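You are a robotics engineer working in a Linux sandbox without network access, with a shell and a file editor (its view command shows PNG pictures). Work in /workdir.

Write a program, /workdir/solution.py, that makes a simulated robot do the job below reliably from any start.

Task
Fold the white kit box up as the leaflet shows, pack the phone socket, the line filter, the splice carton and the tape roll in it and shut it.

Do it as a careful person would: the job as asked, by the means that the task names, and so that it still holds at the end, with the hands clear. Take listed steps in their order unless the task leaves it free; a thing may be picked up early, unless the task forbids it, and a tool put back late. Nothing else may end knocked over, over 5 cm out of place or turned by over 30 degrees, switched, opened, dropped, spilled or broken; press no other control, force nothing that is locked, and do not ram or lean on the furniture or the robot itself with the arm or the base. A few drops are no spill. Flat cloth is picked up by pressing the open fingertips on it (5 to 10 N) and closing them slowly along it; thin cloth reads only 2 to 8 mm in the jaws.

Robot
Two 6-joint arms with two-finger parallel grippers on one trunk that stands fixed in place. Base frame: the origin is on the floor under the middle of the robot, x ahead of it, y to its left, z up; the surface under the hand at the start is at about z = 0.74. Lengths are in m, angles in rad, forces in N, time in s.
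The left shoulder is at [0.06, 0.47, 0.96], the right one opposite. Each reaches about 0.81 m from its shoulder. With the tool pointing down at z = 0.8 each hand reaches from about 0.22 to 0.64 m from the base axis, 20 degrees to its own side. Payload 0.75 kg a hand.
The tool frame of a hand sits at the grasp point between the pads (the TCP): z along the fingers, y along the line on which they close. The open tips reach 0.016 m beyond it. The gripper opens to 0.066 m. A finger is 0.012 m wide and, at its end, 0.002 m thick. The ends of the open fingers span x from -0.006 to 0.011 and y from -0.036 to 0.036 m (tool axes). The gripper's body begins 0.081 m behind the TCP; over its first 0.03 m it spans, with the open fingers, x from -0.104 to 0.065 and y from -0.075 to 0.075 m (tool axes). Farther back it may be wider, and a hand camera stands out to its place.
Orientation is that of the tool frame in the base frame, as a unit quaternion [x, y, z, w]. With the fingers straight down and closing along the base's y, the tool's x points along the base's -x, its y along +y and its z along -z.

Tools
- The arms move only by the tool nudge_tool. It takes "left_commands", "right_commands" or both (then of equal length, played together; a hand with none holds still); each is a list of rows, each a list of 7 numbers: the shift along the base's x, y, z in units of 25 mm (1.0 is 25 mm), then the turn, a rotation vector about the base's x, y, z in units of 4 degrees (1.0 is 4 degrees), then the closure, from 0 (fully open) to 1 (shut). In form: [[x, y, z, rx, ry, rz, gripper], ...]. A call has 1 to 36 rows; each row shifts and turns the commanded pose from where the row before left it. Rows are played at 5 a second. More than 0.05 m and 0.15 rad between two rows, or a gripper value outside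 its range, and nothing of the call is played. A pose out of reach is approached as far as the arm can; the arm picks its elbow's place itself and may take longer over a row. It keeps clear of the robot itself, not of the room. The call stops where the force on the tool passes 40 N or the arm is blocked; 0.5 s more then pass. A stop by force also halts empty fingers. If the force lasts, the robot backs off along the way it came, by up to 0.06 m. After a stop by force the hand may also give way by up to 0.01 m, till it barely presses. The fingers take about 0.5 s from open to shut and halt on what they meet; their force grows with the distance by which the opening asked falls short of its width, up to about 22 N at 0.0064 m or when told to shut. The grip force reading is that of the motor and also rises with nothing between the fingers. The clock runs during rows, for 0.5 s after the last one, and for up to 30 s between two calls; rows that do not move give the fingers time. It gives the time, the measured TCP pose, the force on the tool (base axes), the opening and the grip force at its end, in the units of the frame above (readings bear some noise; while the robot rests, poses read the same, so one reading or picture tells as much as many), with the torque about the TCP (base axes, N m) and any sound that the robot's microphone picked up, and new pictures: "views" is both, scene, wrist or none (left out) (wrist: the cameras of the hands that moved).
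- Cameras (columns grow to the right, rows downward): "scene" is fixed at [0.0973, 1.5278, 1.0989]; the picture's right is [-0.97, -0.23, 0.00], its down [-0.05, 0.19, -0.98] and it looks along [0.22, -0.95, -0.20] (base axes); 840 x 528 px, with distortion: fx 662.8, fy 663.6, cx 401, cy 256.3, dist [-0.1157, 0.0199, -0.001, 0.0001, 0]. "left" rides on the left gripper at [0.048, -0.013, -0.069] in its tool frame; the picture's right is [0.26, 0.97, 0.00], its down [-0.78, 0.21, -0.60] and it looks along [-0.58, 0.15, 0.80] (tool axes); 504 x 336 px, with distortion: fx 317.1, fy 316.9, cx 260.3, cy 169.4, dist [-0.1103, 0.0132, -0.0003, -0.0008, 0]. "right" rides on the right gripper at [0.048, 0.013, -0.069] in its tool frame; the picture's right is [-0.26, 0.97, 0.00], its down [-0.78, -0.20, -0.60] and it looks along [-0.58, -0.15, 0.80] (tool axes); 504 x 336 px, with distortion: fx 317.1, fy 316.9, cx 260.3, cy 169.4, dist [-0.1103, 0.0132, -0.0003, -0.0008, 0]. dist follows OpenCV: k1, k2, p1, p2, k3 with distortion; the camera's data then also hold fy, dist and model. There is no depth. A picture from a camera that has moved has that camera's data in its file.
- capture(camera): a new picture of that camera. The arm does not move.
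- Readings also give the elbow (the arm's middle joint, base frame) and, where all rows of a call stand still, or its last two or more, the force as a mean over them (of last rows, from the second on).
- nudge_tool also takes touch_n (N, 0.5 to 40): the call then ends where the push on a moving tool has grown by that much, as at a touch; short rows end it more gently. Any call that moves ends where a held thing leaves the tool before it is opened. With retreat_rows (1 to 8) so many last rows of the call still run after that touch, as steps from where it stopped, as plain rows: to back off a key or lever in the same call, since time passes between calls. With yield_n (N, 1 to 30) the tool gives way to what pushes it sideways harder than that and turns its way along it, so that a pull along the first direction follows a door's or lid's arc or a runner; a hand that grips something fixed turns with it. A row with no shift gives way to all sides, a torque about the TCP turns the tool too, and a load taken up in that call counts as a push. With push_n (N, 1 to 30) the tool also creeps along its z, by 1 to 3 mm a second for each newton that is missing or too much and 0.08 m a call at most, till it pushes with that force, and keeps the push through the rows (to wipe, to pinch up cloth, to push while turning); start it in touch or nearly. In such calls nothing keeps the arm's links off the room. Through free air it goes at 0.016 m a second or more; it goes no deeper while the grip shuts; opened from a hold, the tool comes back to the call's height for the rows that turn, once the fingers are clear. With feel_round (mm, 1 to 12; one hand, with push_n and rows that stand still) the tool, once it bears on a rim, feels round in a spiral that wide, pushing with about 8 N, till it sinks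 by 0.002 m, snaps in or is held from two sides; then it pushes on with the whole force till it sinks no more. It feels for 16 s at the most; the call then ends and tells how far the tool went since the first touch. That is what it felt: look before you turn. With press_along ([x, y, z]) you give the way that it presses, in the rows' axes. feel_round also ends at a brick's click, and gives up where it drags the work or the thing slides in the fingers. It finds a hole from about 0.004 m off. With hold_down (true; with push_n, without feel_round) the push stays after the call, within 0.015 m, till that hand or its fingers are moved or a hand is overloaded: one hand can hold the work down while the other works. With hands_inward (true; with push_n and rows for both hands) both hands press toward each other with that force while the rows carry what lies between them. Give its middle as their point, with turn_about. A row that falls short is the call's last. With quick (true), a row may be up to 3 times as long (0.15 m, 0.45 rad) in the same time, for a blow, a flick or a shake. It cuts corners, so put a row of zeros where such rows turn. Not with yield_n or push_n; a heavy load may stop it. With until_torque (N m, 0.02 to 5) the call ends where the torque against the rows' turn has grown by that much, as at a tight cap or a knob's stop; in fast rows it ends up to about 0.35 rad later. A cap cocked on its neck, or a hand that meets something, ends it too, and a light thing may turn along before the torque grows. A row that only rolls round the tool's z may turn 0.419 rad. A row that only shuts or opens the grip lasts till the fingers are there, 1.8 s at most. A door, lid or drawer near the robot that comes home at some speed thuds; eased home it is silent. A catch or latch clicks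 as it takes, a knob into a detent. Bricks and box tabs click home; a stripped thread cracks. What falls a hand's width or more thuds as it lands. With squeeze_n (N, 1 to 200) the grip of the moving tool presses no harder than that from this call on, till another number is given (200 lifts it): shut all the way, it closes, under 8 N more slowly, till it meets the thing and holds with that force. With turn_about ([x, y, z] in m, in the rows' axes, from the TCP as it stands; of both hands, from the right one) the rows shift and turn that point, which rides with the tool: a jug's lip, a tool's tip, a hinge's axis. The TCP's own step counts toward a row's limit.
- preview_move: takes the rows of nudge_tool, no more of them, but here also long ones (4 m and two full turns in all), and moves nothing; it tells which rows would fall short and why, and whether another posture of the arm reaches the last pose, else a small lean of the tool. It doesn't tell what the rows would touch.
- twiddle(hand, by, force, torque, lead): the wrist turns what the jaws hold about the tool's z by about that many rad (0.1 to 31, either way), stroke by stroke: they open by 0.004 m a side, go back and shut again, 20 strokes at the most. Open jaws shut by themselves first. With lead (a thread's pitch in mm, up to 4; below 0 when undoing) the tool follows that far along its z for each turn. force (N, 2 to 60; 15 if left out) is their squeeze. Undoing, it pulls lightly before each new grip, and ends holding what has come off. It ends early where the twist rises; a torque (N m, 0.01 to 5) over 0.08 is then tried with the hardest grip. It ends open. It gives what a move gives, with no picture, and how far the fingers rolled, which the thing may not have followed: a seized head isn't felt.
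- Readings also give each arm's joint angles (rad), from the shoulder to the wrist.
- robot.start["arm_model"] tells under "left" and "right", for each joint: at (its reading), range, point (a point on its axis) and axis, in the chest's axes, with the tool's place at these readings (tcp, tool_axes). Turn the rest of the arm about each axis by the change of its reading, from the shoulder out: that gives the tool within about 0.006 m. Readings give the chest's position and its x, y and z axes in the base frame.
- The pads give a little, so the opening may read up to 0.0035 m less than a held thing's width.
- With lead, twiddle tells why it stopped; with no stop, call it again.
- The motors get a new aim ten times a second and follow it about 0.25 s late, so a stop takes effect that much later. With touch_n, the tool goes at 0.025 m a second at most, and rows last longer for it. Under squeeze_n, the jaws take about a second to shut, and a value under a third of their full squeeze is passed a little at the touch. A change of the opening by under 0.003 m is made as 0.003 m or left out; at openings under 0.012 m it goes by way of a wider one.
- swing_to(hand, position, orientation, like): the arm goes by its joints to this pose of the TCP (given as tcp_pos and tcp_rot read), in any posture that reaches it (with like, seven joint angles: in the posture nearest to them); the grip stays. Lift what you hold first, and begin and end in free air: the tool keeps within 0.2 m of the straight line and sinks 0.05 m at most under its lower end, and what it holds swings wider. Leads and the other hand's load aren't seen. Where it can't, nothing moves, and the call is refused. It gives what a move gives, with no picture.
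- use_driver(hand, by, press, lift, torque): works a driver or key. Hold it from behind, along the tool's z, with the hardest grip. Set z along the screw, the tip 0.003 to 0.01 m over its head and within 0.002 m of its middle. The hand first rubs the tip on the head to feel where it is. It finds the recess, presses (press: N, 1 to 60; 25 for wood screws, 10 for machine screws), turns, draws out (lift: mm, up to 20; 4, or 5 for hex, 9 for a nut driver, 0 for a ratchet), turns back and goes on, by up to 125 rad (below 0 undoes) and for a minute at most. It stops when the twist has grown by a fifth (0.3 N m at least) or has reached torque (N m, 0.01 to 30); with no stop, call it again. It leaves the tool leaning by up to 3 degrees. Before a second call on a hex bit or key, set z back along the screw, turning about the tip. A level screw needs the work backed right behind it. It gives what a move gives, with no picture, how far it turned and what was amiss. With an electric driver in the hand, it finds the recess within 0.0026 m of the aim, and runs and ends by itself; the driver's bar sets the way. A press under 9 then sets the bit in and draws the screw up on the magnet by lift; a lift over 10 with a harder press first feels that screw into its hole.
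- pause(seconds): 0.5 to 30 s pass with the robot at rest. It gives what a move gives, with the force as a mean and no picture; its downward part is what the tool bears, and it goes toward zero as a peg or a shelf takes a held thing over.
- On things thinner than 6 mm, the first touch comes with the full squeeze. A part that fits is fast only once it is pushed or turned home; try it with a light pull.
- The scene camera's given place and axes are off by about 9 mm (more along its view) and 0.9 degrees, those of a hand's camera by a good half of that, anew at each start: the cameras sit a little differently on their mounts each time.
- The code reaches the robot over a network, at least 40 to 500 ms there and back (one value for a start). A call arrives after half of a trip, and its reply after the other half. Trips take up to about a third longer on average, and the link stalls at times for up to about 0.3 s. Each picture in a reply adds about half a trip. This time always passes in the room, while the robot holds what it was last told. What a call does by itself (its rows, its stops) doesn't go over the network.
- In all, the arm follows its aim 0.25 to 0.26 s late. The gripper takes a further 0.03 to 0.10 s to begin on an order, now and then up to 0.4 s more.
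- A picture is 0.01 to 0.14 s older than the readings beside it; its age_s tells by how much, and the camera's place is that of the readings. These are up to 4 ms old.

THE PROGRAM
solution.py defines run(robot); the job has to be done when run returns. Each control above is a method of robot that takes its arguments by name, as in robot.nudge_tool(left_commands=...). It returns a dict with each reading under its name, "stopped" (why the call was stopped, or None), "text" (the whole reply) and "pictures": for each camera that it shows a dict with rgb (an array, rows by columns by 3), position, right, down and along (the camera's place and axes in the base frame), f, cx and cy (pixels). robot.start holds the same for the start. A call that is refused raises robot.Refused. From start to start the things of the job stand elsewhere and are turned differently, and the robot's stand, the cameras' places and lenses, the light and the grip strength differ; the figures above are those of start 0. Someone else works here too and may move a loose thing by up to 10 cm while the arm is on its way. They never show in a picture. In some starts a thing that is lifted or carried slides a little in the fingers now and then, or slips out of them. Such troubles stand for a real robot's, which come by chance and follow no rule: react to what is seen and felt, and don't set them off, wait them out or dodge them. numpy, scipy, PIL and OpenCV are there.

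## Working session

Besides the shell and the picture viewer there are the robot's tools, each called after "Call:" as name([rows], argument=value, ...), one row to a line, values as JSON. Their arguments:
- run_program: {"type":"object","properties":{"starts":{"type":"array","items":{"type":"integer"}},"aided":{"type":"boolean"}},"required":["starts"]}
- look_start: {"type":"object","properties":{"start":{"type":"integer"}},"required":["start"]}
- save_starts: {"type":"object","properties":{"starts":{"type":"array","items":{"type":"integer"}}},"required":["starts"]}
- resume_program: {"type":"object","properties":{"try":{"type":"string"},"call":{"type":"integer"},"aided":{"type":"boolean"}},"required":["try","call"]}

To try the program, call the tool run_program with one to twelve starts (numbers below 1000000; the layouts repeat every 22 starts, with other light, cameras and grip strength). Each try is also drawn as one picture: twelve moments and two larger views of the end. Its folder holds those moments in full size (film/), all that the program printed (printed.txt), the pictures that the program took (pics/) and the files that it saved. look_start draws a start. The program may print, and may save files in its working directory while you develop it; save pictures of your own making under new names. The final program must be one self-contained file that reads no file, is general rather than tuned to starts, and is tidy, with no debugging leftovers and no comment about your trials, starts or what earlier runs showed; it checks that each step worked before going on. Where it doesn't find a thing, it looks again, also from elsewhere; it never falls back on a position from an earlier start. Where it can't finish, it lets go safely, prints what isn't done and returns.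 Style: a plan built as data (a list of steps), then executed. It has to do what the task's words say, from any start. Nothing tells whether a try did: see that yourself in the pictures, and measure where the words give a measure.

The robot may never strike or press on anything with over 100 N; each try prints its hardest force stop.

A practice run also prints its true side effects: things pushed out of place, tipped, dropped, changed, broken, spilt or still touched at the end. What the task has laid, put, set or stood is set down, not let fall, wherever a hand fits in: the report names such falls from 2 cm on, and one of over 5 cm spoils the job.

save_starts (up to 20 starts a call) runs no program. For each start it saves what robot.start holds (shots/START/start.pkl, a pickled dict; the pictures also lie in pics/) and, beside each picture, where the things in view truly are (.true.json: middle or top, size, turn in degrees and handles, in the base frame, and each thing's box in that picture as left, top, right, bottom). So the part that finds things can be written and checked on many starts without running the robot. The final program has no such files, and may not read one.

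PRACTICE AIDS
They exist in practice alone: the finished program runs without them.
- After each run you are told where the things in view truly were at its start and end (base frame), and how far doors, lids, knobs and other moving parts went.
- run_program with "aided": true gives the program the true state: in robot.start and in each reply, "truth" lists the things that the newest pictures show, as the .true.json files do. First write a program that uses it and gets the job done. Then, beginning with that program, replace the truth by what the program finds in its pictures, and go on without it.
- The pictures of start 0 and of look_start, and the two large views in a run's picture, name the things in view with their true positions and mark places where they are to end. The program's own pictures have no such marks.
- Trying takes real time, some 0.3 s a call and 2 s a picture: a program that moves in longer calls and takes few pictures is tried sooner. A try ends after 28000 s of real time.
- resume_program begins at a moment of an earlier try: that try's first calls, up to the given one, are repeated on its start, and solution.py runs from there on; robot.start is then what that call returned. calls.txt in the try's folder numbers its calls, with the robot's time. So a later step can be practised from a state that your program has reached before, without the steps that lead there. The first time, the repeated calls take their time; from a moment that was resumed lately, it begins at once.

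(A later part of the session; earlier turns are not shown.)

```bash
cd /workdir && cat src/a_motion.py
```

```text
"""Fold the white kit box, pack the four things in it and shut it.

Lengths are in mm and forces in N. Fold angles are in degrees, joint angles in rad.
"""
import re
from collections import namedtuple

import cv2
import numpy as np
from scipy.optimize import least_squares
from scipy.spatial.transform import Rotation


class Trouble(Exception):
    """A step cannot go on as planned."""


# ---------------------------------------------------------------- geometry

EX, EY, EZ = np.eye(3)
inv, norm = np.linalg.inv, np.linalg.norm


def sind(a):
    return np.sin(np.radians(a))


def cosd(a):
    return np.cos(np.radians(a))


def unit(v):
    return np.asarray(v, float) / norm(v)


def expr(v):
    return cv2.Rodrigues(np.array(v, float))[0]


def logr(R):
    return Rotation.from_matrix(R).as_rotvec()


def turn(axis, degrees):
    return expr(np.asarray(axis) * np.radians(degrees))


def pose(p=(0, 0, 0), R=np.eye(3)):
    T = np.eye(4)
    T[:3, :3], T[:3, 3] = R, p
    return T


def twist(x):
    """The pose given by a shift and a rotation vector."""
    return pose(x[:3], expr(x[3:]))


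def carry(T, points):
    return np.asarray(points, float) @ T[:3, :3].T + T[:3, 3]


def heading(T):
    return np.degrees(np.arctan2(T[1, 0], T[0, 0]))


def tool_axes(fingers, closing):
    z = unit(fingers)
    y = unit(closing - z * (closing @ z))
    return np.array([np.cross(y, z), y, z]).T


# ---------------------------------------------------------------- the arms

SIDE = {"left": 1, "right": -1}
UPPER_ARM, FOREARM, HAND = np.array([59.55, 0, 300]), 300, 200
SHOULDER = np.array([60, 470, 960])
LIMITS = np.array([[-3.05, 3.05], [-1.815, 1.22], [.3, 3.1], [-3.05, 3.05], [-1.83, 2.19], [-3.05, 3.05]])
SAG = np.array([0, 2.9, 2.9, 8, 8, 0]) * 1e-6                # rad per N mm of the links' weight
FRICTION = np.array([4, 4.5, 6, 3, 3, 5]) * 1e-3             # rad by which a moving joint trails
GEAR_FRICTION = np.array([0, 1.15, .9, 0, 0, 0]) * 1e-6      # and more of that per N mm of load
COMPLIANCE = np.array([10.5, 3.8, 4.4, 13, 27, 50]) * 1e-6      # rad per N mm of load
TIP = np.array([3.2, 0, 15.3])                        # between the fingertips, tool axes
TIP_THICKNESS, TIP_WIDTH, OPEN = 2.16, 9.7, 66
RECESS = .1                                           # slope at which a finger's inner face recedes from its tip
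FULL_SQUEEZE = 200

# A waypoint: tool pose, opening, force on the work, number of rows. None keeps what was.
Via = namedtuple("Via", "pose width force rows", defaults=(None,) * 4)


def about_y(a):
    c, s = np.cos(a), np.sin(a)
    return np.array([[c, 0, s], [0, 1, 0], [-s, 0, c]])


def about_z(a):
    c, s = np.cos(a), np.sin(a)
    return np.array([[c, -s, 0], [s, c, 0], [0, 0, 1]])


class Arm:
    """One arm's kinematics, their calibration, and the offsets that make the soft joints track."""

    def __init__(self, name, reading):
        self.name, self.side = name, SIDE[name]
        self.shoulder = SHOULDER * [1, self.side, 1]
        self.offsets, self.base, self.tool = np.zeros(6), np.eye(4), np.eye(4)
        self.read(reading)
        self.resync()
        self.width = self.opening
        self.command = self.forward(self.q - self.sag(self.q))

    def links(self, q):
        s = self.side
        R0 = about_z(-s * q[0])
        R1 = R0 @ about_y(q[1])
        R2 = R1 @ about_y(q[2])
        R3 = R2 @ about_z(-s * q[3])
        R4 = R3 @ about_y(q[4])
        R5 = R4 @ about_z(-s * q[5])
        elbow = self.shoulder + R1 @ UPPER_ARM
        wrist = elbow + R2[:, 2] * FOREARM
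        points = np.array([self.shoulder, self.shoulder, elbow, wrist, wrist, wrist])
        axes = np.array([-s * EZ, R0[:, 1], R1[:, 1], -s * R2[:, 2], R3[:, 1], -s * R4[:, 2]])
        return pose(wrist + R5[:, 2] * HAND, R5), points, axes

    def forward(self, q):
        return self.links(q)[0]

    def inverse(self, T, near=None):
        s, upper = self.side, norm(UPPER_ARM)
        w = T[:3, 3] - T[:3, 2] * HAND - self.shoulder
        c = (w @ w - upper ** 2 - FOREARM ** 2) / (2 * upper * FOREARM)
        if abs(c) > 1:
            return None
        bend, crank = np.arccos(c), np.arctan2(UPPER_ARM[0], UPPER_ARM[2])
        q0 = -s * np.arctan2(w[1], w[0])
        q1 = np.arctan2(norm(w[:2]), w[2]) - np.arctan2(FOREARM * np.sin(bend), upper + FOREARM * c) - crank
        q2 = bend + crank
        M = (about_z(-s * q0) @ about_y(q1 + q2)).T @ T[:3, :3]
        a, b, g = np.arctan2(M[1, 2], M[0, 2]), np.arccos(np.clip(M[2, 2], -1, 1)), np.arctan2(M[2, 1], -M[2, 0])
        plain = np.array([q0, q1, q2, -s * a, b, -s * g])
        if near is None:
            return plain
        both = [plain, np.array([q0, q1, q2, -s * (a + np.pi), -b, -s * (g + np.pi)])]
        for q in both:
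            q[[3, 5]] += 2 * np.pi * np.round((near - q)[[3, 5]] / (2 * np.pi))
        return min(both, key=lambda q: np.abs(q - near).sum())

    def weight(self, q):
        T, points, axes = self.links(q)
        masses = [(.9, points[1:3].mean(0), 2), (.7, points[2:4].mean(0), 3), (.9, points[3] + T[:3, :3] @ [10, 0, 90], 6)]
        torque = np.zeros(6)
        for kg, at, joints in masses:
            torque[:joints] += (np.cross(axes, at - points) @ (-9.81 * kg * EZ))[:joints]
        return torque

    def sag(self, q):
        return SAG * self.weight(q)

    def read(self, reading):
        value = lambda key: np.array(reading[f"{self.name}_{key}"], float)
        self.reported = pose(value("tcp_pos") * 1000, Rotation.from_quat(value("tcp_rot")).as_matrix())
        coarse = np.delete(value("joint angles"), 2)
        fine = self.inverse(self.reported, coarse)
        self.q = fine if fine is not None and np.abs(fine - coarse).max() < .01 else coarse
        self.opening, self.squeeze, self.felt = float(value("opening")) * 1000, float(value("gripper_force")), value("force")

    def resync(self):
        """After a stop the commanded pose is only roughly known."""
        self.command, self.aim, self.adrift = self.forward(self.q), self.q.copy(), True
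        self.drift, self.bias, self.force = np.zeros(6), np.zeros(6), np.zeros(3)

    def true_pose(self, q=None):
        return self.base @ self.forward((self.q if q is None else q) + self.offsets) @ self.tool

    def joints_for(self, T, near=None):
        q = self.inverse(inv(self.base) @ T @ inv(self.tool), None if near is None else near + self.offsets)
        return None if q is None else q - self.offsets

    def solve(self, T, near=None):
        q = self.joints_for(T, near)
        if q is None or (q < LIMITS[:, 0] + .03).any() or (q > LIMITS[:, 1] - .03).any():
            raise Trouble(f"the {self.name} hand does not reach {np.round(T[:3, 3])}")
        return q

    def room(self, poses):
        """The smallest margin to a joint's limit or a straight wrist along these poses."""
        q, margin = None, 9
        for T in poses:
            q = self.joints_for(T, q)
            if q is None:
                return -9
            margin = min(margin, (q - LIMITS[:, 0]).min(), (LIMITS[:, 1] - q).min(), abs(q[4]) - .1)
        return margin

    def row(self, q, width, force, next_q):
        """One row of nudge_tool, led by the sag, the friction and the wanted force."""
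        T, points, axes = self.links(q)
        torque = np.cross(axes, carry(T, TIP) - points) @ force
        step, pressing = q - self.aim, np.sign(torque) * (np.abs(torque) > 1000)
        self.drift = np.clip(self.drift + step / np.where(pressing, .003, .001), -1, 1)
        yielding = (step * pressing < -1e-4) & ((next_q - q) * pressing < 1e-4)
        self.drift = np.where((pressing != 0) & ~yielding, pressing, self.drift)
        before, weight = self.command, self.weight(q)
        friction = (FRICTION + GEAR_FRICTION * np.abs(weight - torque)) * self.drift
        self.command = self.forward(q - SAG * weight + friction + self.bias + COMPLIANCE * torque)
        self.aim, self.width, self.force = q, width, force
        shift = (self.command - before)[:3, 3] / 25
        spin = np.degrees(logr(self.command[:3, :3] @ before[:3, :3].T)) / 4
        return [*map(float, shift), *map(float, spin), float(np.clip(1 - width / OPEN, 0, 1))]

    def path(self, vias, step=20, spin=.1):
        """Rows (joints, opening, force) that take the fingertips along straight lines."""
        q, width, force, rows = self.aim, self.width, self.force, []
        for via in vias:
            via = via if isinstance(via, Via) else Via(via)
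            A = self.true_pose(q)
            B = A if via.pose is None else via.pose
            width1 = width if via.width is None else via.width
            force1 = force if via.force is None else np.asarray(via.force, float)
            a, b, v = carry(A, TIP), carry(B, TIP), logr(B[:3, :3] @ A[:3, :3].T)
            n = via.rows or int(max(1, np.ceil(norm(b - a) / step), np.ceil(norm(v) / spin)))
            t = 0
            while t < 1 - 1e-6:
                dt = min(1 / n, 1 - t)
                while True:
                    R = expr(v * (t + dt)) @ A[:3, :3]
                    q1 = self.solve(pose(a + (b - a) * (t + dt) - R @ TIP, R), q)
                    if np.abs(q1 - q).max() < .18 or dt < .02 / n:
                        break
                    dt *= .7
                t, q = t + dt, q1
                rows.append((q, width + (width1 - width) * t, force + (force1 - force) * t))
            width, force = width1, force1
        return rows

    def joint_path(self, q, width=None, floor=None):
        """Rows that go to these joint angles through free air, the fingertips no lower than floor."""
        width = self.width if width is None else width
        start = self.aim
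        n = int(np.abs((q - start) * [1, 1, 1, .7, .7, .6]).max() / .07) + 1
        while True:
            qs = [start + (q - start) * k / n for k in range(n + 1)]
            if floor is not None:
                qs[1:-1] = [self.lifted(u, floor) for u in qs[1:-1]]
            Ts = [self.forward(u) for u in qs]
            if all(norm(logr(A[:3, :3] @ B[:3, :3].T)) < .115 and norm((A - B)[:3, 3]) < 32 for A, B in zip(Ts, Ts[1:])):
                return [(u, self.width + (width - self.width) * k / n, np.zeros(3)) for k, u in enumerate(qs) if k]
            n += 1

    def lifted(self, q, floor):
        T = self.true_pose(q)
        short = floor - carry(T, TIP)[2]
        up = self.joints_for(pose(EZ * short) @ T, q) if short > 0 else None
        return q if up is None or np.abs(up - q).max() > .5 else up


class Rig:
    """Plays paths on the robot and keeps the arms' readings."""

    def __init__(self, robot):
        self.robot, self.reply = robot, robot.start
        self.arms = {name: Arm(name, robot.start) for name in SIDE}
        self.left, self.right = self.arms["left"], self.arms["right"]

    def note(self, reply):
        self.reply = reply
        for arm in self.arms.values():
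            arm.read(reply)

    def play(self, paths, may_stop=False, **options):
        """Play rows for one arm or both. Returns whether they ran to their end."""
        n = max(map(len, paths.values())) + 2 * ("views" in options)
        paths = {arm: rows + rows[-1:] * (n + 1 - len(rows)) for arm, rows in paths.items()}
        i = 0
        while i < n:
            chunk = range(i, min(i + 36, n))
            rows = {f"{arm.name}_commands": [arm.row(*p[k], p[k + 1][0]) for k in chunk] for arm, p in paths.items()}
            extra = {key: value for key, value in options.items() if key != "views" or chunk.stop == n}
            if any(norm(r[:3]) > 1.95 or norm(r[3:6]) > 2.1 for hand in rows.values() for r in hand):
                extra["quick"] = True
            self.note(self.robot.nudge_tool(**rows, **extra))
            i, text = chunk.stop, self.reply["text"]
            if self.reply["stopped"] or "out of reach" in text:
                for arm in paths:
                    arm.resync()
                slipped = re.search(r"stopped in row (\d+).*held thing left", text)
                if may_stop:
                    return False
                if not slipped:
                    raise Trouble(f"a move was stopped: {self.reply['stopped'] or 'out of reach'}")
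                i = chunk.start + int(slipped[1])
        return True

    def move(self, arm, *vias, step=20, spin=.1, **options):
        return self.play({arm: arm.path(vias, step, spin)}, **options)

    def travel(self, arm, T, width=None, **options):
        """Go to a pose by the joints, no lower than its two ends."""
        if arm.adrift:
            self.swing(arm, arm.true_pose(), arm.q)
        floor = min(carry(T, TIP)[2], carry(arm.true_pose(arm.aim), TIP)[2])
        arm.bias = np.zeros(6)
        return self.play({arm: arm.joint_path(arm.solve(T), width, floor)}, **options)

    def swing(self, arm, T, near=None):
        """Go to a pose in the robot's own way; afterwards the commanded pose is known exactly."""
        q = arm.solve(T, near)
        C = arm.forward(q)
        self.note(self.robot.swing_to(hand=arm.name, position=list(C[:3, 3] / 1000), like=list(np.insert(q, 2, 0)),
                                      orientation=list(Rotation.from_matrix(C[:3, :3]).as_quat())))
        arm.resync()
        arm.command, arm.adrift = C, False

    def settle(self, arm, within=1.0, tries=2):
        """Take out what is left of the fingertips' error at the end of a move."""
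        for _ in range(tries):
            if norm(carry(arm.true_pose(), TIP) - carry(arm.true_pose(arm.aim), TIP)) < within:
                return
            error = arm.aim - arm.q
            large = np.abs(error) > .0012
            arm.bias += np.where(large & (np.sign(error) * arm.drift > .9), .9 * error, 0)
            arm.drift = np.where(large, np.sign(error), arm.drift)
            self.play({arm: [(arm.aim, arm.width, arm.force)] * 2})
```

```bash
cd /workdir && cat src/b_vision.py
```

```text
# ---------------------------------------------------------------- the box

# Box axes: origin in the middle of the floor's inner face, x to the right side, y to the lid.
CARD, CARD_TOP = 1.6, 741.6
Panel = namedtuple("Panel", "parent hinge outward outline")


def both_halves(half):
    half = np.array(half, float)
    return np.r_[half, half[::-1] * [-1, 1]]


def box_panels():
    panels = {
        "floor": Panel(None, None, None, both_halves([(91, -94.5), (91, 94.6)])),
        "front wall": Panel("floor", -94.5, -EY, both_halves([(91, -146.6), (91, -94.5)])),
        "wall top": Panel("front wall", -146.6, -EY, both_halves([(88.5, -151.4), (91, -146.6)])),
        "inner wall": Panel("wall top", -151.4, -EY, both_halves(
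            [(32.7, -202.1), (35, -204.1), (66.5, -204.1), (68.2, -202.1), (85.5, -202.1), (88.5, -151.4)])),
        "back wall": Panel("floor", 94.6, EY, both_halves([(91, 94.6), (91, 146.7)])),
        "lid": Panel("back wall", 146.7, EY, both_halves([(87.5, 146.7), (87.5, 328.7)])),
        "lid flap": Panel("lid", 328.7, EY, both_halves([(83.5, 328.7), (71.7, 373.4)])),
    }
    for side, s in (("right", 1), ("left", -1)):
        mirrored = lambda points: (np.array(points, float) * [s, 1])[::s]
        panels[f"{side} side"] = Panel("floor", 91 * s, EX * s, mirrored([(91, -92.1), (142.9, -92.1), (142.9, 92.1), (91, 92.1)]))
        panels[f"{side} front ear"] = Panel(f"{side} side", -92.1, -EY, mirrored(
            [(92.8, -92.1), (92.8, -152.5), (131.2, -152.5), (141.4, -132.6), (141.4, -92.1)]))
        panels[f"{side} back ear"] = Panel(f"{side} side", 92.1, EY, mirrored(
            [(92.8, 92.1), (141.5, 92.1), (141.5, 128.4), (131.5, 148.4), (92.8, 148.4)]))
        panels[f"{side} lid wing"] = Panel("lid", 87.5 * s, EX * s, mirrored(
            [(87.5, 150.6), (100.3, 154.4), (113.2, 166.8), (123.2, 182.2), (132.6, 200.5), (132.6, 306.2), (87.5, 324.2)]))
    return panels


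PANELS = box_panels()


def rim_samples(outline, spacing=4):
    """Points along a panel's edges, with the direction that leads off the panel."""
    points, outward = [], []
    for a, b in zip(outline, np.roll(outline, -1, 0)):
        length = norm(b - a)
        if length > 7:
            along, n = (b - a) / length, max(1, int((length - 4) / spacing))
            points += [[*(a + along * (2 + (k + .5) * (length - 4) / n)), 0] for k in range(n)]
            outward += [[along[1], -along[0], 0]] * n
    return np.reshape(points, (-1, 3)), np.reshape(outward, (-1, 3))


RIMS = {name: rim_samples(panel.outline) for name, panel in PANELS.items()}


class Box:
    """Where the box lies and how far each panel is folded."""

    def __init__(self, x, y, yaw, angles=None):
        self.x, self.y, self.yaw = x, y, yaw
        self.angles = dict(angles or dict.fromkeys(PANELS, 0.))

    def but(self, dx=0, dy=0, dyaw=0, angles=()):
        return Box(self.x + dx, self.y + dy, self.yaw + dyaw, {**self.angles, **dict(angles)})

    @property
    def frame(self):
        return pose([self.x, self.y, CARD_TOP], about_z(np.radians(self.yaw)))

    def placements(self):
        """For each panel, the pose that takes points of the flat blank to the base frame."""
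        placed = {"floor": self.frame}
        for name, panel in list(PANELS.items())[1:]:
            placed[name] = placed[panel.parent]
            if self.angles[name]:
                pivot = np.abs(panel.outward) * panel.hinge - EZ * CARD / 2
                R = turn(np.cross(panel.outward, EZ), self.angles[name])
                placed[name] = placed[name] @ pose(pivot - R @ pivot, R)
        return placed

    def rim(self, eye):
        """The edges of the faces that are turned to the eye: points, outward directions, panel names."""
        points, outward, names = [], [], []
        for name, T in self.placements().items():
            p, d = RIMS[name]
            from_behind = carry(inv(T), eye)[2] < 0
            points.append(carry(T, p - EZ * CARD * from_behind))
            outward.append(d @ T[:3, :3].T)
            names += [name] * len(p)
        return np.concatenate(points), np.concatenate(outward), np.array(names)

    def covers(self, eye, points, margin=1.2):
        """Whether card lies on the lines of sight through these points."""
        covered = np.zeros(len(points), bool)
        for name, T in self.placements().items():
            e, p = carry(inv(T), eye), carry(inv(T), points)
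            reach = e[2] / np.where(np.abs(e[2] - p[:, 2]) < 1e-6, 1e-6, e[2] - p[:, 2])
            hit = e[:2] + (p[:, :2] - e[:2]) * reach[:, None]
            hull = cv2.convexHull(PANELS[name].outline.astype(np.float32))[:, 0]
            inside = reach > 0
            for a, b in zip(hull, np.roll(hull, -1, 0)):
                inside &= (hit - a) @ unit([b[1] - a[1], a[0] - b[0]]) < margin
            covered |= inside
        return covered


# ---------------------------------------------------------------- pictures

class Picture:
    """A hand camera's picture, the pose from which it was taken, and how card-like each pixel is."""

    def __init__(self, shot, arm):
        self.rgb, self.q = np.asarray(shot["rgb"]), arm.q.copy()
        self.focal, self.centre = np.array([shot["f"], shot.get("fy", shot["f"])]), np.array([shot["cx"], shot["cy"]])
        self.dist = np.array(shot.get("dist", np.zeros(5)), float)
        axes = Rotation.from_matrix(np.array([shot["right"], shot["down"], shot["along"]]).T).as_matrix()
        self.pose = pose(np.array(shot["position"]) * 1000, axes)
        self.mount = inv(arm.reported) @ self.pose
        self.smooth = cv2.GaussianBlur(self.rgb.astype(np.float32), (0, 0), .7)
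        red, _, blue = cv2.split(cv2.GaussianBlur(self.smooth, (0, 0), .8) + 1)
        self.dark = cv2.dilate((np.maximum(red, blue) < 70).astype(np.uint8), np.ones((7, 7), np.uint8))
        self.tint, self.blue = blue / red, np.ascontiguousarray(self.smooth[..., 2])

    def judge(self, card_tint, bench_tint):
        self.card = np.clip((self.tint - bench_tint) / (card_tint - bench_tint) * 2 - .5, 0, 1).astype(np.float32)
        self.card[self.smooth.max(2) < 60] = 0
        self.paleness = (self.blue - bench_tint * self.smooth[..., 0]).astype(np.float32)

    def project(self, points, T=None):
        T = self.pose if T is None else T
        c = (points - T[:3, 3]) @ T[:3, :3]
        xy = c[..., :2] / np.maximum(c[..., 2:], 1)
        x, y, k = xy[..., 0], xy[..., 1], self.dist
        r2 = np.minimum(x * x + y * y, 2.5)
        radial = 1 + k[0] * r2 + k[1] * r2 * r2
        bent = np.stack([x * radial + 2 * k[2] * x * y + k[3] * (r2 + 2 * x * x),
                         y * radial + k[2] * (r2 + 2 * y * y) + 2 * k[3] * x * y], -1)
        return bent * self.focal + self.centre

    def shows(self, pixels, border=4):
        size = np.array(self.rgb.shape[1::-1])
        return ((pixels > border) & (pixels < size - 1 - border)).all(-1)


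def sample(image, pixels, outside=None):
    flat = np.float32(np.clip(pixels, -1e4, 1e4)).reshape(len(pixels), -1, 2)
    border = dict(borderMode=cv2.BORDER_REPLICATE) if outside is None else dict(borderValue=outside)
    return cv2.remap(image, flat, None, cv2.INTER_LINEAR, **border).reshape(pixels.shape[:-1])


def find_edges(image, pixels, normals, reach, contrast):
    """The strongest fall in brightness along each normal: where it is, and whether there is one."""
    steps = np.arange(-reach - 1.5, reach + 1.6, .5)
    values = sample(image, pixels[:, None] + normals[:, None] * steps[:, None])
    fall = values[:, :-4] - values[:, 4:]
    i, each = np.clip(fall.argmax(1), 1, fall.shape[1] - 2), np.arange(len(fall))
    a, b, c = fall[each, i - 1], fall[each, i], fall[each, i + 1]
    offset = steps[i + 2] + .5 * np.clip(.5 * (a - c) / (a - 2 * b + c - 1e-6), -1, 1)
    return pixels + normals * offset[:, None], (b > contrast) & (b >= a) & (b >= c)


def image_normals(picture, points, along, outward, T=None):
    pixels = picture.project(points, T)
    d = picture.project(points + along, T) - pixels
    normals = d[:, ::-1] * [1, -1] / (norm(d, axis=1, keepdims=True) + 1e-9)
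    return pixels, normals * np.sign(((picture.project(points + outward, T) - pixels) * normals).sum(1))[:, None]


def silhouette(picture, box, T=None):
    """The rim points that stand against the background: indices, points, pixels, normals, panel names."""
    eye = (picture.pose if T is None else T)[:3, 3]
    points, outward, names = box.rim(eye)
    placed = box.placements()
    along = np.cross([placed[name][:3, 2] for name in names], outward)
    pixels, normals = image_normals(picture, points, along, outward, T)
    aside = np.cross(along, points - eye)
    aside *= (np.sign((aside * outward).sum(1)) / (norm(aside, axis=1) + 1e-9))[:, None]
    keep = np.flatnonzero(~box.covers(eye, points + 3 * aside))
    return keep, points[keep], pixels[keep], normals[keep], names[keep]


def search_box(picture, box, shift, spin, stride, leave_out=()):
    """Slide and turn the box's outline over the picture; the best place and its score."""
    _, points, _, normals, names = silhouette(picture, box)
    chosen = np.flatnonzero(~np.isin(names, leave_out))[::3]
    points, normals = points[chosen], normals[chosen]
    pixel_stride = stride * picture.focal[0] / (picture.pose[2, 3] - CARD_TOP) * .8
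    blurred = cv2.GaussianBlur(picture.card, (0, 0), pixel_stride / 2)
    grid = np.arange(-shift, shift + 1e-6, stride)
    shifts = np.array([(x, y, 0) for x in grid for y in grid])
    middle = box.frame[:3, 3] + box.frame[:3, 1] * 80
    best = (-np.inf, box)
    for angle in np.linspace(-spin, spin, 2 * int(spin * 2.2 / stride) + 1):
        R = turn(EZ, angle)
        turned = (points - middle) @ R.T + middle
        tilt = -angle if picture.pose[2, 2] < 0 else angle
        across = normals @ turn(EZ, tilt)[:2, :2].T * pixel_stride
        pixels = picture.project(turned + shifts[:, None])
        score = ((sample(blurred, pixels - across) - sample(blurred, pixels + across)) * picture.shows(pixels)).sum(1)
        k = score.argmax()
        if score[k] > best[0]:
            origin = R @ (box.frame[:3, 3] - middle) + middle + shifts[k]
            best = (score[k], Box(*origin[:2], box.yaw + angle, box.angles))
    return best[1], best[0]


def match_edges(picture, image, pixels, normals, reach, contrast):
    seen = picture.shows(pixels)
    found, good = find_edges(image, pixels, normals, reach, contrast)
    return found, seen & good & picture.shows(found) & (sample(picture.hidden, found) == 0)


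# ---------------------------------------------------------------- calibration

# Three edges of a finger (tool axes, y from its inner face), each with a point beside it on the finger.
FINGER_EDGES = np.array([[(8.11, 2.16, 15.26), (16.07, 19.76, -25)], [(8.11, 0, 15.26), (-1.64, 0, 15.26)],
                         [(-1.64, 0, 15.26), (-16.43, 4.04, -25)]])
# Spreads of the joint offsets and of the errors of the camera's mount, the arm's base and the tool.
SPREADS = np.r_[.015, .015, .015, .06, .04, .05, [5] * 3, [.007] * 3, [8] * 3, [.012] * 3, .4, .4, .8, [.001] * 3]


def finger_samples():
    points, along, outward = [], [], []
    for s in (1, -1):
        for (a, b), ts in zip(FINGER_EDGES, (np.linspace(.08, 1, 10), np.linspace(.15, .85, 6), np.linspace(.08, 1, 10))):
            for t in ts:
                p = a + (b - a) * t
                points.append((p + EY * OPEN / 2) * [1, s, 1])
                along.append(unit(b - a) * [1, s, 1])
                outward.append(unit(p - [0, 3, -5]) * [1, s, 1])
    return np.array(points), np.array(along), np.array(outward)


class Camera:
    """A hand's camera. Its pictures of the flat blank and of the fingers calibrate it and its arm."""

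    def __init__(self, rig, arm):
        self.rig, self.arm = rig, arm
        self.values, self.views, self.fingers = np.zeros(24), [], None
        self.mount = Picture(rig.robot.start["pictures"][arm.name], arm).mount
        self.tints, self.hidden = None, None

    def pose_at(self, q, values=None):
        offsets, mount, base, tool = (self.values if values is None else values).reshape(4, 6)
        return twist(base) @ self.arm.forward(q + offsets) @ twist(tool) @ twist(mount) @ self.mount

    def take(self):
        """The picture of the last move, or a new one."""
        name = self.arm.name
        shot = self.rig.reply.get("pictures", {}).pop(name, None) or self.rig.robot.capture(camera=name)["pictures"][name]
        picture = Picture(shot, self.arm)
        picture.pose = self.pose_at(picture.q)
        picture.hidden = picture.dark if self.hidden is None else self.hidden
        picture.judge(*(self.tints or self.guess_tints(picture)))
        return picture

    @staticmethod
    def guess_tints(picture):
        tints = picture.tint[picture.smooth[..., 0] >= np.percentile(picture.smooth[..., 0], 40)]
        card, bench = np.percentile(tints, [97, 25])
        return (card, bench) if card > 1.25 * bench else (1.6 * bench, bench)

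    def aim(self, target, distance, R):
        """The tool pose with these axes from which the camera sees the target in its middle."""
        T = pose(R=R) @ self.mount
        return pose(np.asarray(target) - T[:3, 2] * distance - T[:3, 3], R)

    def add_view(self, picture, box, slack):
        """Fit the camera's pose to the flat blank's outline. Returns whether it fits."""
        T = box.frame @ inv(search_box(picture, box, slack, slack / 6, max(3, slack / 10))[0].frame) @ picture.pose
        for reach in (16, 12, 8, 5, 3, 2):
            _, points, pixels, normals, _ = silhouette(picture, box, T)
            found, good = match_edges(picture, picture.blue if reach < 8 else picture.paleness, pixels, normals, reach, 14)
            if good.sum() < 60:
                return False
            errors = lambda x: ((picture.project(points[good], T @ twist(x)) - found[good]) * normals[good]).sum(1)
            fit = least_squares(lambda x: np.r_[errors(x), x[:3] / 50, x[3:] * 5], np.zeros(6),
                                loss="cauchy", f_scale=reach / 4, x_scale=[1] * 3 + [.003] * 3)
            T = T @ twist(fit.x)
        expected = (picture.shows(pixels) & (sample(picture.hidden, pixels) == 0)).sum()
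        if (np.abs(fit.fun[:-6]) < .7).sum() < max(50, .65 * expected):
            return False
        weight = np.linalg.cholesky(fit.jac.T @ fit.jac).T
        self.views.append((picture, inv(box.frame) @ T, weight))
        inner, outer = (np.median(sample(picture.tint, pixels[good] + s * normals[good])) for s in (-6, 6))
        self.tints = (inner, outer) if self.tints is None else tuple(.7 * np.array(self.tints) + .3 * np.array([inner, outer]))
        return True

    def find_fingers(self):
        """Against the brightest background of all views, find the fingers' edges and mask them."""
        picture = self.views[0][0]
        red = np.sort([view[0].smooth[..., 0] for view in self.views], 0)[-2]
        self.hidden = cv2.dilate((red < .55 * np.median(red)).astype(np.uint8), np.ones((9, 9), np.uint8))
        points, along, outward = finger_samples()
        x = np.zeros(6)
        for reach in (30, 15, 6, 3, 2):
            pixels, normals = image_normals(picture, points, along, outward, twist(x) @ self.mount)
            found, good = find_edges(-red, pixels, normals, reach, 25)
            good &= picture.shows(found)

            def errors(x, p=points[good], f=found[good], n=normals[good]):
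                return ((picture.project(p, twist(x) @ self.mount) - f) * n).sum(1)
            x = least_squares(lambda x: np.r_[errors(x), x / SPREADS[6:12] / 4], x, loss="soft_l1",
                              f_scale=reach / 4, x_scale=SPREADS[6:12]).x
        self.fingers = errors

    def adjust(self, box, free_box):
        """Find the errors that explain all views, and with free_box the blank's place too."""
        def errors(x):
            frame = box.but(*x[24:] * free_box).frame
            parts = [x[:24] / SPREADS, x[24:] / 200]
            for picture, seen, weight in self.views:
                D = inv(frame @ seen) @ self.pose_at(picture.q, x[:24])
                parts.append(weight @ np.r_[D[:3, 3], cv2.Rodrigues(D[:3, :3])[0].ravel()] * 1.2)
            if self.fingers:
                parts.append(self.fingers(x[6:12]) * 3)
            return np.concatenate(parts)
        fit = least_squares(errors, np.r_[self.values, 0, 0, 0], x_scale=np.r_[SPREADS, 10, 10, 1], loss="soft_l1", f_scale=3)
        self.adopt(fit.x[:24])
        self.misfits = norm(fit.fun[27:27 + 6 * len(self.views)].reshape(-1, 6), axis=1)
        box = box.but(*fit.x[24:] * free_box)
        if len(self.views) > 5 and self.misfits.max() > max(12, 4 * np.median(self.misfits)):
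            del self.views[self.misfits.argmax()]
            return self.adjust(box, free_box)
        return box

    def adopt(self, values):
        self.values = np.array(values)
        offsets, _, base, tool = self.values.reshape(4, 6)
        self.arm.offsets, self.arm.base, self.arm.tool = offsets, twist(base), twist(tool)

    def plan_views(self, box, count):
        """Poses over the blank that tell most about the errors, in a short order."""
        rng, arm, options = np.random.default_rng(1), self.arm, []
        for _ in range(6000):
            R = turn(EX, rng.uniform(-40, 40)) @ turn(EY, rng.uniform(-35, 35)) @ turn(EZ, rng.uniform(-140, 140)) @ DOWN
            target = carry(box.frame, [rng.uniform(-50, 50), rng.uniform(-150, 270), 0])
            T = self.aim(target, rng.uniform(230, 400), R)
            x, _, z = T[:3, 3]
            body = T[:3, 3] - 130 * R[:, 2]
            if (R @ self.mount[:3, 2])[2] < -.72 and 270 < x < 490 and 270 < body[0] < 490 and z > 840 and arm.room([T]) > .25:
                q = arm.joints_for(T)
                if abs(q[3]) < 1.3 and abs(q[5]) < 2.6 and len(options) < 120:
                    options.append(q)
        gains = []
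        for q in options:
            C = inv(self.pose_at(q))
            moved = [C @ self.pose_at(q, self.values + d) for d in np.diag(SPREADS) * .01]
            J = np.array([np.r_[D[:3, 3] / .5, logr(D[:3, :3]) / .0015] for D in moved]).T * 100
            gains.append(J.T @ J)
        known, chosen = np.eye(24), []
        while len(chosen) < min(count, len(options)):
            k = max(set(range(len(options))) - set(chosen), key=lambda k: np.linalg.slogdet(known + gains[k])[1])
            known = known + gains[k]
            chosen.append(k)
        return sorted((options[k] for k in chosen), key=lambda q: q[5] * np.sign(-arm.q[5] + 1e-9))


DOWN = np.diag([-1., 1, -1])
```

```bash
cd /workdir && cat src/c_setup.py src/d_strokes.py
```

```text
# ---------------------------------------------------------------- getting ready

def placed(tips, R):
    return pose(np.asarray(tips, float) - R @ TIP, R)


class Job:
    """The robot, its cameras and what is known of the box."""

    def __init__(self, robot):
        self.rig = Rig(robot)
        self.left, self.right = self.rig.left, self.rig.right
        self.cameras = {arm: Camera(self.rig, arm) for arm in (self.left, self.right)}
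        self.box = None

    def parking(self, arm):
        return placed([300, 400 * arm.side, 1000], DOWN)

    def find_blank(self):
        """Look down from high up, and from other places if need be, till the blank's outline fits."""
        camera = self.cameras[self.left]
        self.rig.swing(self.right, self.parking(self.right))
        for k, (x, y, distance) in enumerate([(420, 230, 470), (420, 120, 430), (420, 350, 430), (470, 230, 400)]):
            T = camera.aim([x, y, CARD_TOP], distance, turn(EY, 12) @ turn(EZ, -15) @ DOWN)
            if k:
                self.rig.travel(self.left, T)
            else:
                self.rig.swing(self.left, T)
            picture = camera.take()
            guesses = [search_box(picture, Box(x, y - 60, yaw), 204, 20, 12) for yaw in (-40, 0, 40, 80)]
            box = max(guesses, key=lambda guess: guess[1])[0]
            if camera.add_view(picture, box, 24):
                self.box = camera.adjust(box, True)
                return
        raise Trouble("the blank is not to be seen")

    def calibrate(self, hand, views):
        arm = self.rig.arms[hand]
        camera, sets_frame = self.cameras[arm], arm is self.left
        for q in camera.plan_views(self.box, views):
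            self.rig.play({arm: arm.joint_path(q, OPEN, 840)}, views="wrist")
            if camera.add_view(camera.take(), self.box, 60 if len(camera.views) < 4 else 18):
                self.box = camera.adjust(self.box, sets_frame)
        if len(camera.views) < views / 2:
            raise Trouble(f"the {hand} camera saw the blank too seldom")
        camera.find_fingers()
        self.box = camera.adjust(self.box, sets_frame)
        self.rig.travel(arm, self.parking(arm))

    def inspect(self, arm, target, hands, panels=(), distance=270):
        camera = self.cameras[arm]
        views = [camera.aim(target, distance, R) for R in hands if (R @ camera.mount[:3, 2])[2] < -.6]
        T = easiest(arm, [T for T in views if T[0, 3] > 285] or views, lambda T: [T])
        self.rig.travel(arm, T, OPEN, views="wrist")
        self.locate(camera.take(), panels)

    def locate(self, picture, panels):
        cheat(self)


# ---------------------------------------------------------------- creasing

# Where on its crease each panel is worked (box axes), and how far the panel reaches from there.
CREASES = {"left side": ((-91, 10), 51.9), "right side": ((91, 10), 51.9), "inner wall": ((0, -149), 53.1),
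           "left lid wing": ((-87.5, 255), 45.1), "right lid wing": ((87.5, 255), 45.1), "lid flap": ((0, 328.7), 44.7)}
KEPT, ELASTIC = .587, 12.4    # a fold springs back to KEPT * (its largest angle - ELASTIC)


def rest_after(angle):
    return max(0, KEPT * (angle - ELASTIC))


class Crease:
    """Strokes of one hand that fold a panel up from the bench.

    The inner fingertip, the anchor, holds the card down beside the crease. The outer finger takes
    the panel's edge, and the hand rolls about the anchor.
    """
    variant = dict(s0=7, s1=5, n=20, h=3, stages=(23,))

    def __init__(self, job, arm, name, top=45):
        self.job, self.rig, self.arm, self.name, self.top = job, job.rig, arm, name, top
        self.length, self.inset = CREASES[name][1], 10
        self.refer()

        def merit(way):
            self.sense, self.pitch = way
            poses = [self.pose(0, 60, 75)] + [self.pose(roll, 60) for roll in np.linspace(0, top, 7)]
            room = arm.room(poses)
            spin = abs(arm.joints_for(poses[0])[5] - arm.q[5]) if room > 0 else 0
            return min(room, .28) - .003 * (abs(self.pitch) + spin) - .005 * (self.pitch > 0)
        self.sense, self.pitch = max(((s, p) for s in (1, -1) for p in (0, -12, 12, -20, 20)), key=merit)
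        self.press = np.interp(norm((self.hinge - arm.shoulder)[:2]), [250, 450], [11, 14])

    def refer(self):
        frame = self.job.box.frame
        self.hinge, self.outward = carry(frame, [*CREASES[self.name][0], 0]), frame[:3, :3] @ PANELS[self.name].outward

    def angle(self):
        angles = self.job.box.angles
        return angles[self.name] + angles["wall top"] * (self.name == "inner wall")

    def anchor_point(self, width):
        return TIP - [TIP_WIDTH / 2 * np.sign(self.pitch), self.sense * (width / 2 + TIP_THICKNESS), 0]

    def pose(self, roll, width, up=0, out=0):
        c, s = cosd(roll), sind(roll)
        R = tool_axes(self.outward * s - EZ * c, self.sense * (self.outward * c + EZ * s)) @ turn(EY, self.pitch)
        anchor = self.hinge - self.outward * (self.inset + TIP_THICKNESS - out) + EZ * (up + .5)
        return pose(anchor - R @ self.anchor_point(width), R)

    def measured_inset(self):
        return (self.hinge - carry(self.arm.true_pose(), self.anchor_point(self.arm.opening))) @ self.outward - TIP_THICKNESS

    def gap(self, inset, angle, roll):
        """The opening at which the outer finger holds the panel at this angle, by its edge or with the tip."""
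        depth = self.length * sind(angle - roll) - inset * sind(roll)
        by_edge = inset * cosd(roll) + self.length * cosd(angle - roll) + CARD / 2 * sind(angle - roll) - RECESS * max(depth, 0)
        return max(by_edge, (inset * sind(angle) + CARD) / sind(angle - roll)) if angle - roll > 80 else by_edge

    def move(self, *vias, **options):
        return self.rig.move(self.arm, *vias, **options)

    def inspect(self):
        """Look at the panel from the inner side."""
        self.refer()
        pitch, hands = self.pitch, []
        for roll in (22, 8):
            for self.pitch in (pitch, 0, 14, -14, 26, -26):
                hands.append(self.pose(roll, OPEN)[:3, :3])
        self.pitch = pitch
        self.job.inspect(self.arm, self.hinge + self.outward * 10, hands, [self.name])

    def approach(self):
        self.refer()
        self.rig.travel(self.arm, self.pose(0, OPEN, 75), OPEN, squeeze_n=FULL_SQUEEZE)

    def seat(self, inset, roll, width, press, out=0):
        self.inset = inset
        self.move(Via(self.pose(roll, width, 4, out), width), Via(), squeeze_n=FULL_SQUEEZE)
        self.rig.settle(self.arm, 1.2)
        self.move(Via(self.pose(roll, width), rows=1), Via(force=-EZ * press, rows=2))

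    def lift(self):
        """Take the panel by its edge and roll it up. Returns the angle at which it will rest."""
        rest, L, v = self.angle(), self.length, self.variant
        flat, reach = rest < 4, self.length * cosd(rest)
        seated = min(OPEN - reach - 3.2, 22)
        width, plant = seated + reach + 3, np.interp(rest, [0, 4, 10], [-1.4, -1, .3])
        force = lambda roll: -EZ * np.interp(roll, [15, 40], [v['n'], self.press]) - self.outward * v['h']
        self.seat(seated, plant, width, v['n'])
        self.move(Via(self.pose(plant, width - 3), width - 10, force(0), 2), Via(rows=4), squeeze_n=5)
        self.sh('close')
        inset = np.clip(self.arm.opening - reach, 1, seated + 4)
        self.inset = np.clip(self.measured_inset(), seated - 3, seated + 1)
        angle_at = lambda roll: roll + np.degrees(np.arcsin(np.clip(sind(rest) + inset * sind(roll) / L, 0, 1)))
        rolls = np.r_[0, 1, 2.5, 4.5, 7, 10, 13, 16:self.top - 1:3.5, self.top] if flat else np.r_[2, 5:self.top - 1:4, self.top]
        slack = 0
        width_at = lambda roll: self.gap(inset, angle_at(roll), roll) + slack
        for stage in np.split(rolls, np.searchsorted(rolls, np.array(v['stages'] if flat else ()) + .1)):
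            done = self.move(*[Via(self.pose(roll, width_at(roll)), width_at(roll) - 8, force(roll), 1) for roll in stage],
                             squeeze_n=v['s0'] if flat and stage[-1] < 25 else v['s1'], may_stop=True)
            error = self.arm.opening - width_at(stage[-1])
            self.sh(f'roll {stage[-1]} e{error:.1f}')
            slack += error
            if not done or self.arm.squeeze < 1.5:
                break
        self.release()

    def release(self):
        """Ease the anchor, let the panel spring back and rise clear of it."""
        T, width = self.arm.true_pose(), self.arm.opening
        aside = T[:3, 1] * self.sense * (OPEN - width) / 2
        self.move(Via(force=-EZ * 6, rows=1), Via(pose(aside / 2) @ T, width + 1, rows=1), Via(pose(aside) @ T, (width + OPEN) / 2, rows=1),
                  Via(pose(aside + EZ * 3) @ T, OPEN, EZ * 0, 1), pose(aside + EZ * 15 + self.outward * 8) @ T, self.pose(0, OPEN, 70), squeeze_n=FULL_SQUEEZE)
        self.sh('back')

    def fold(self, goal):
        """Push a panel that stands well up past the upright. The further in the anchor fits, the further it goes."""
        rest = self.angle()
        inset = min(OPEN - self.gap(0, rest, 0) - 7, self.length)
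        goal = min(goal, np.interp(inset, [15, 30, 42], [128, 140, 175]))
        assist = np.degrees(np.arcsin(np.clip((sind(44) - sind(rest)) * self.length / inset, sind(2), sind(24))))
        freed = assist + np.degrees(np.arcsin(min(1, sind(rest) + inset * sind(assist) / self.length)))
        roll_at = lambda angle: np.clip(angle - 78, np.interp(angle, [rest, freed, freed + 30], [2, assist, 2]), self.top)
        width_at = lambda angle: self.gap(inset, angle, roll_at(angle))
        angles = [rest]
        for angle in np.arange(rest, goal, .25):
            if width_at(angles[-1]) - width_at(angle) > 2.9 or abs(roll_at(angle) - roll_at(angles[-1])) > 3.9:
                angles.append(angle)
        force = lambda angle: -EZ * np.interp(roll_at(angle), [20, 45], [20, 17]) - self.outward * 2
        at = lambda angle: self.pose(roll_at(angle), width_at(angle))
        self.seat(inset, 2, width_at(rest) + 7, 20)
        rising = [Via(at(a), width_at(a), force(a), 1) for a in angles + [goal]]
        upright = np.searchsorted(angles, 85)
        done = self.move(Via(at(rest), width_at(rest), force(rest), 3), *rising[1:upright], squeeze_n=8, may_stop=True)
        if not done or self.arm.opening > self.arm.width + 16:
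            self.sh(f'STUCK i{inset:.0f} w{self.arm.width:.0f}')
            return self.release()
        if not self.move(*rising[upright:], Via(), squeeze_n=FULL_SQUEEZE, may_stop=True):
            return self.release()
        self.sh(f'over {goal:.0f} i{inset:.0f} w{self.arm.width:.0f}')
        back = [goal] + [a for a in angles[::-2] if a > 80]
        self.move(*[Via(at(a), width_at(late), -EZ * 10, 1) for late, a in zip(back, back[1:])], Via(rows=1))
        width = min(self.gap(inset, rest_after(goal), 2) + 14, OPEN)
        self.move(Via(self.pose(2, width), width - 4, -EZ * 6, 3), Via(self.pose(2, width, 4), width, EZ * 0, 1), self.pose(0, width, 70))
        self.sh('up')

    def sh(self, tag):
        show(self.job, f'  {tag} d{self.measured_inset():.1f}', self.arm, only=self.name)
```

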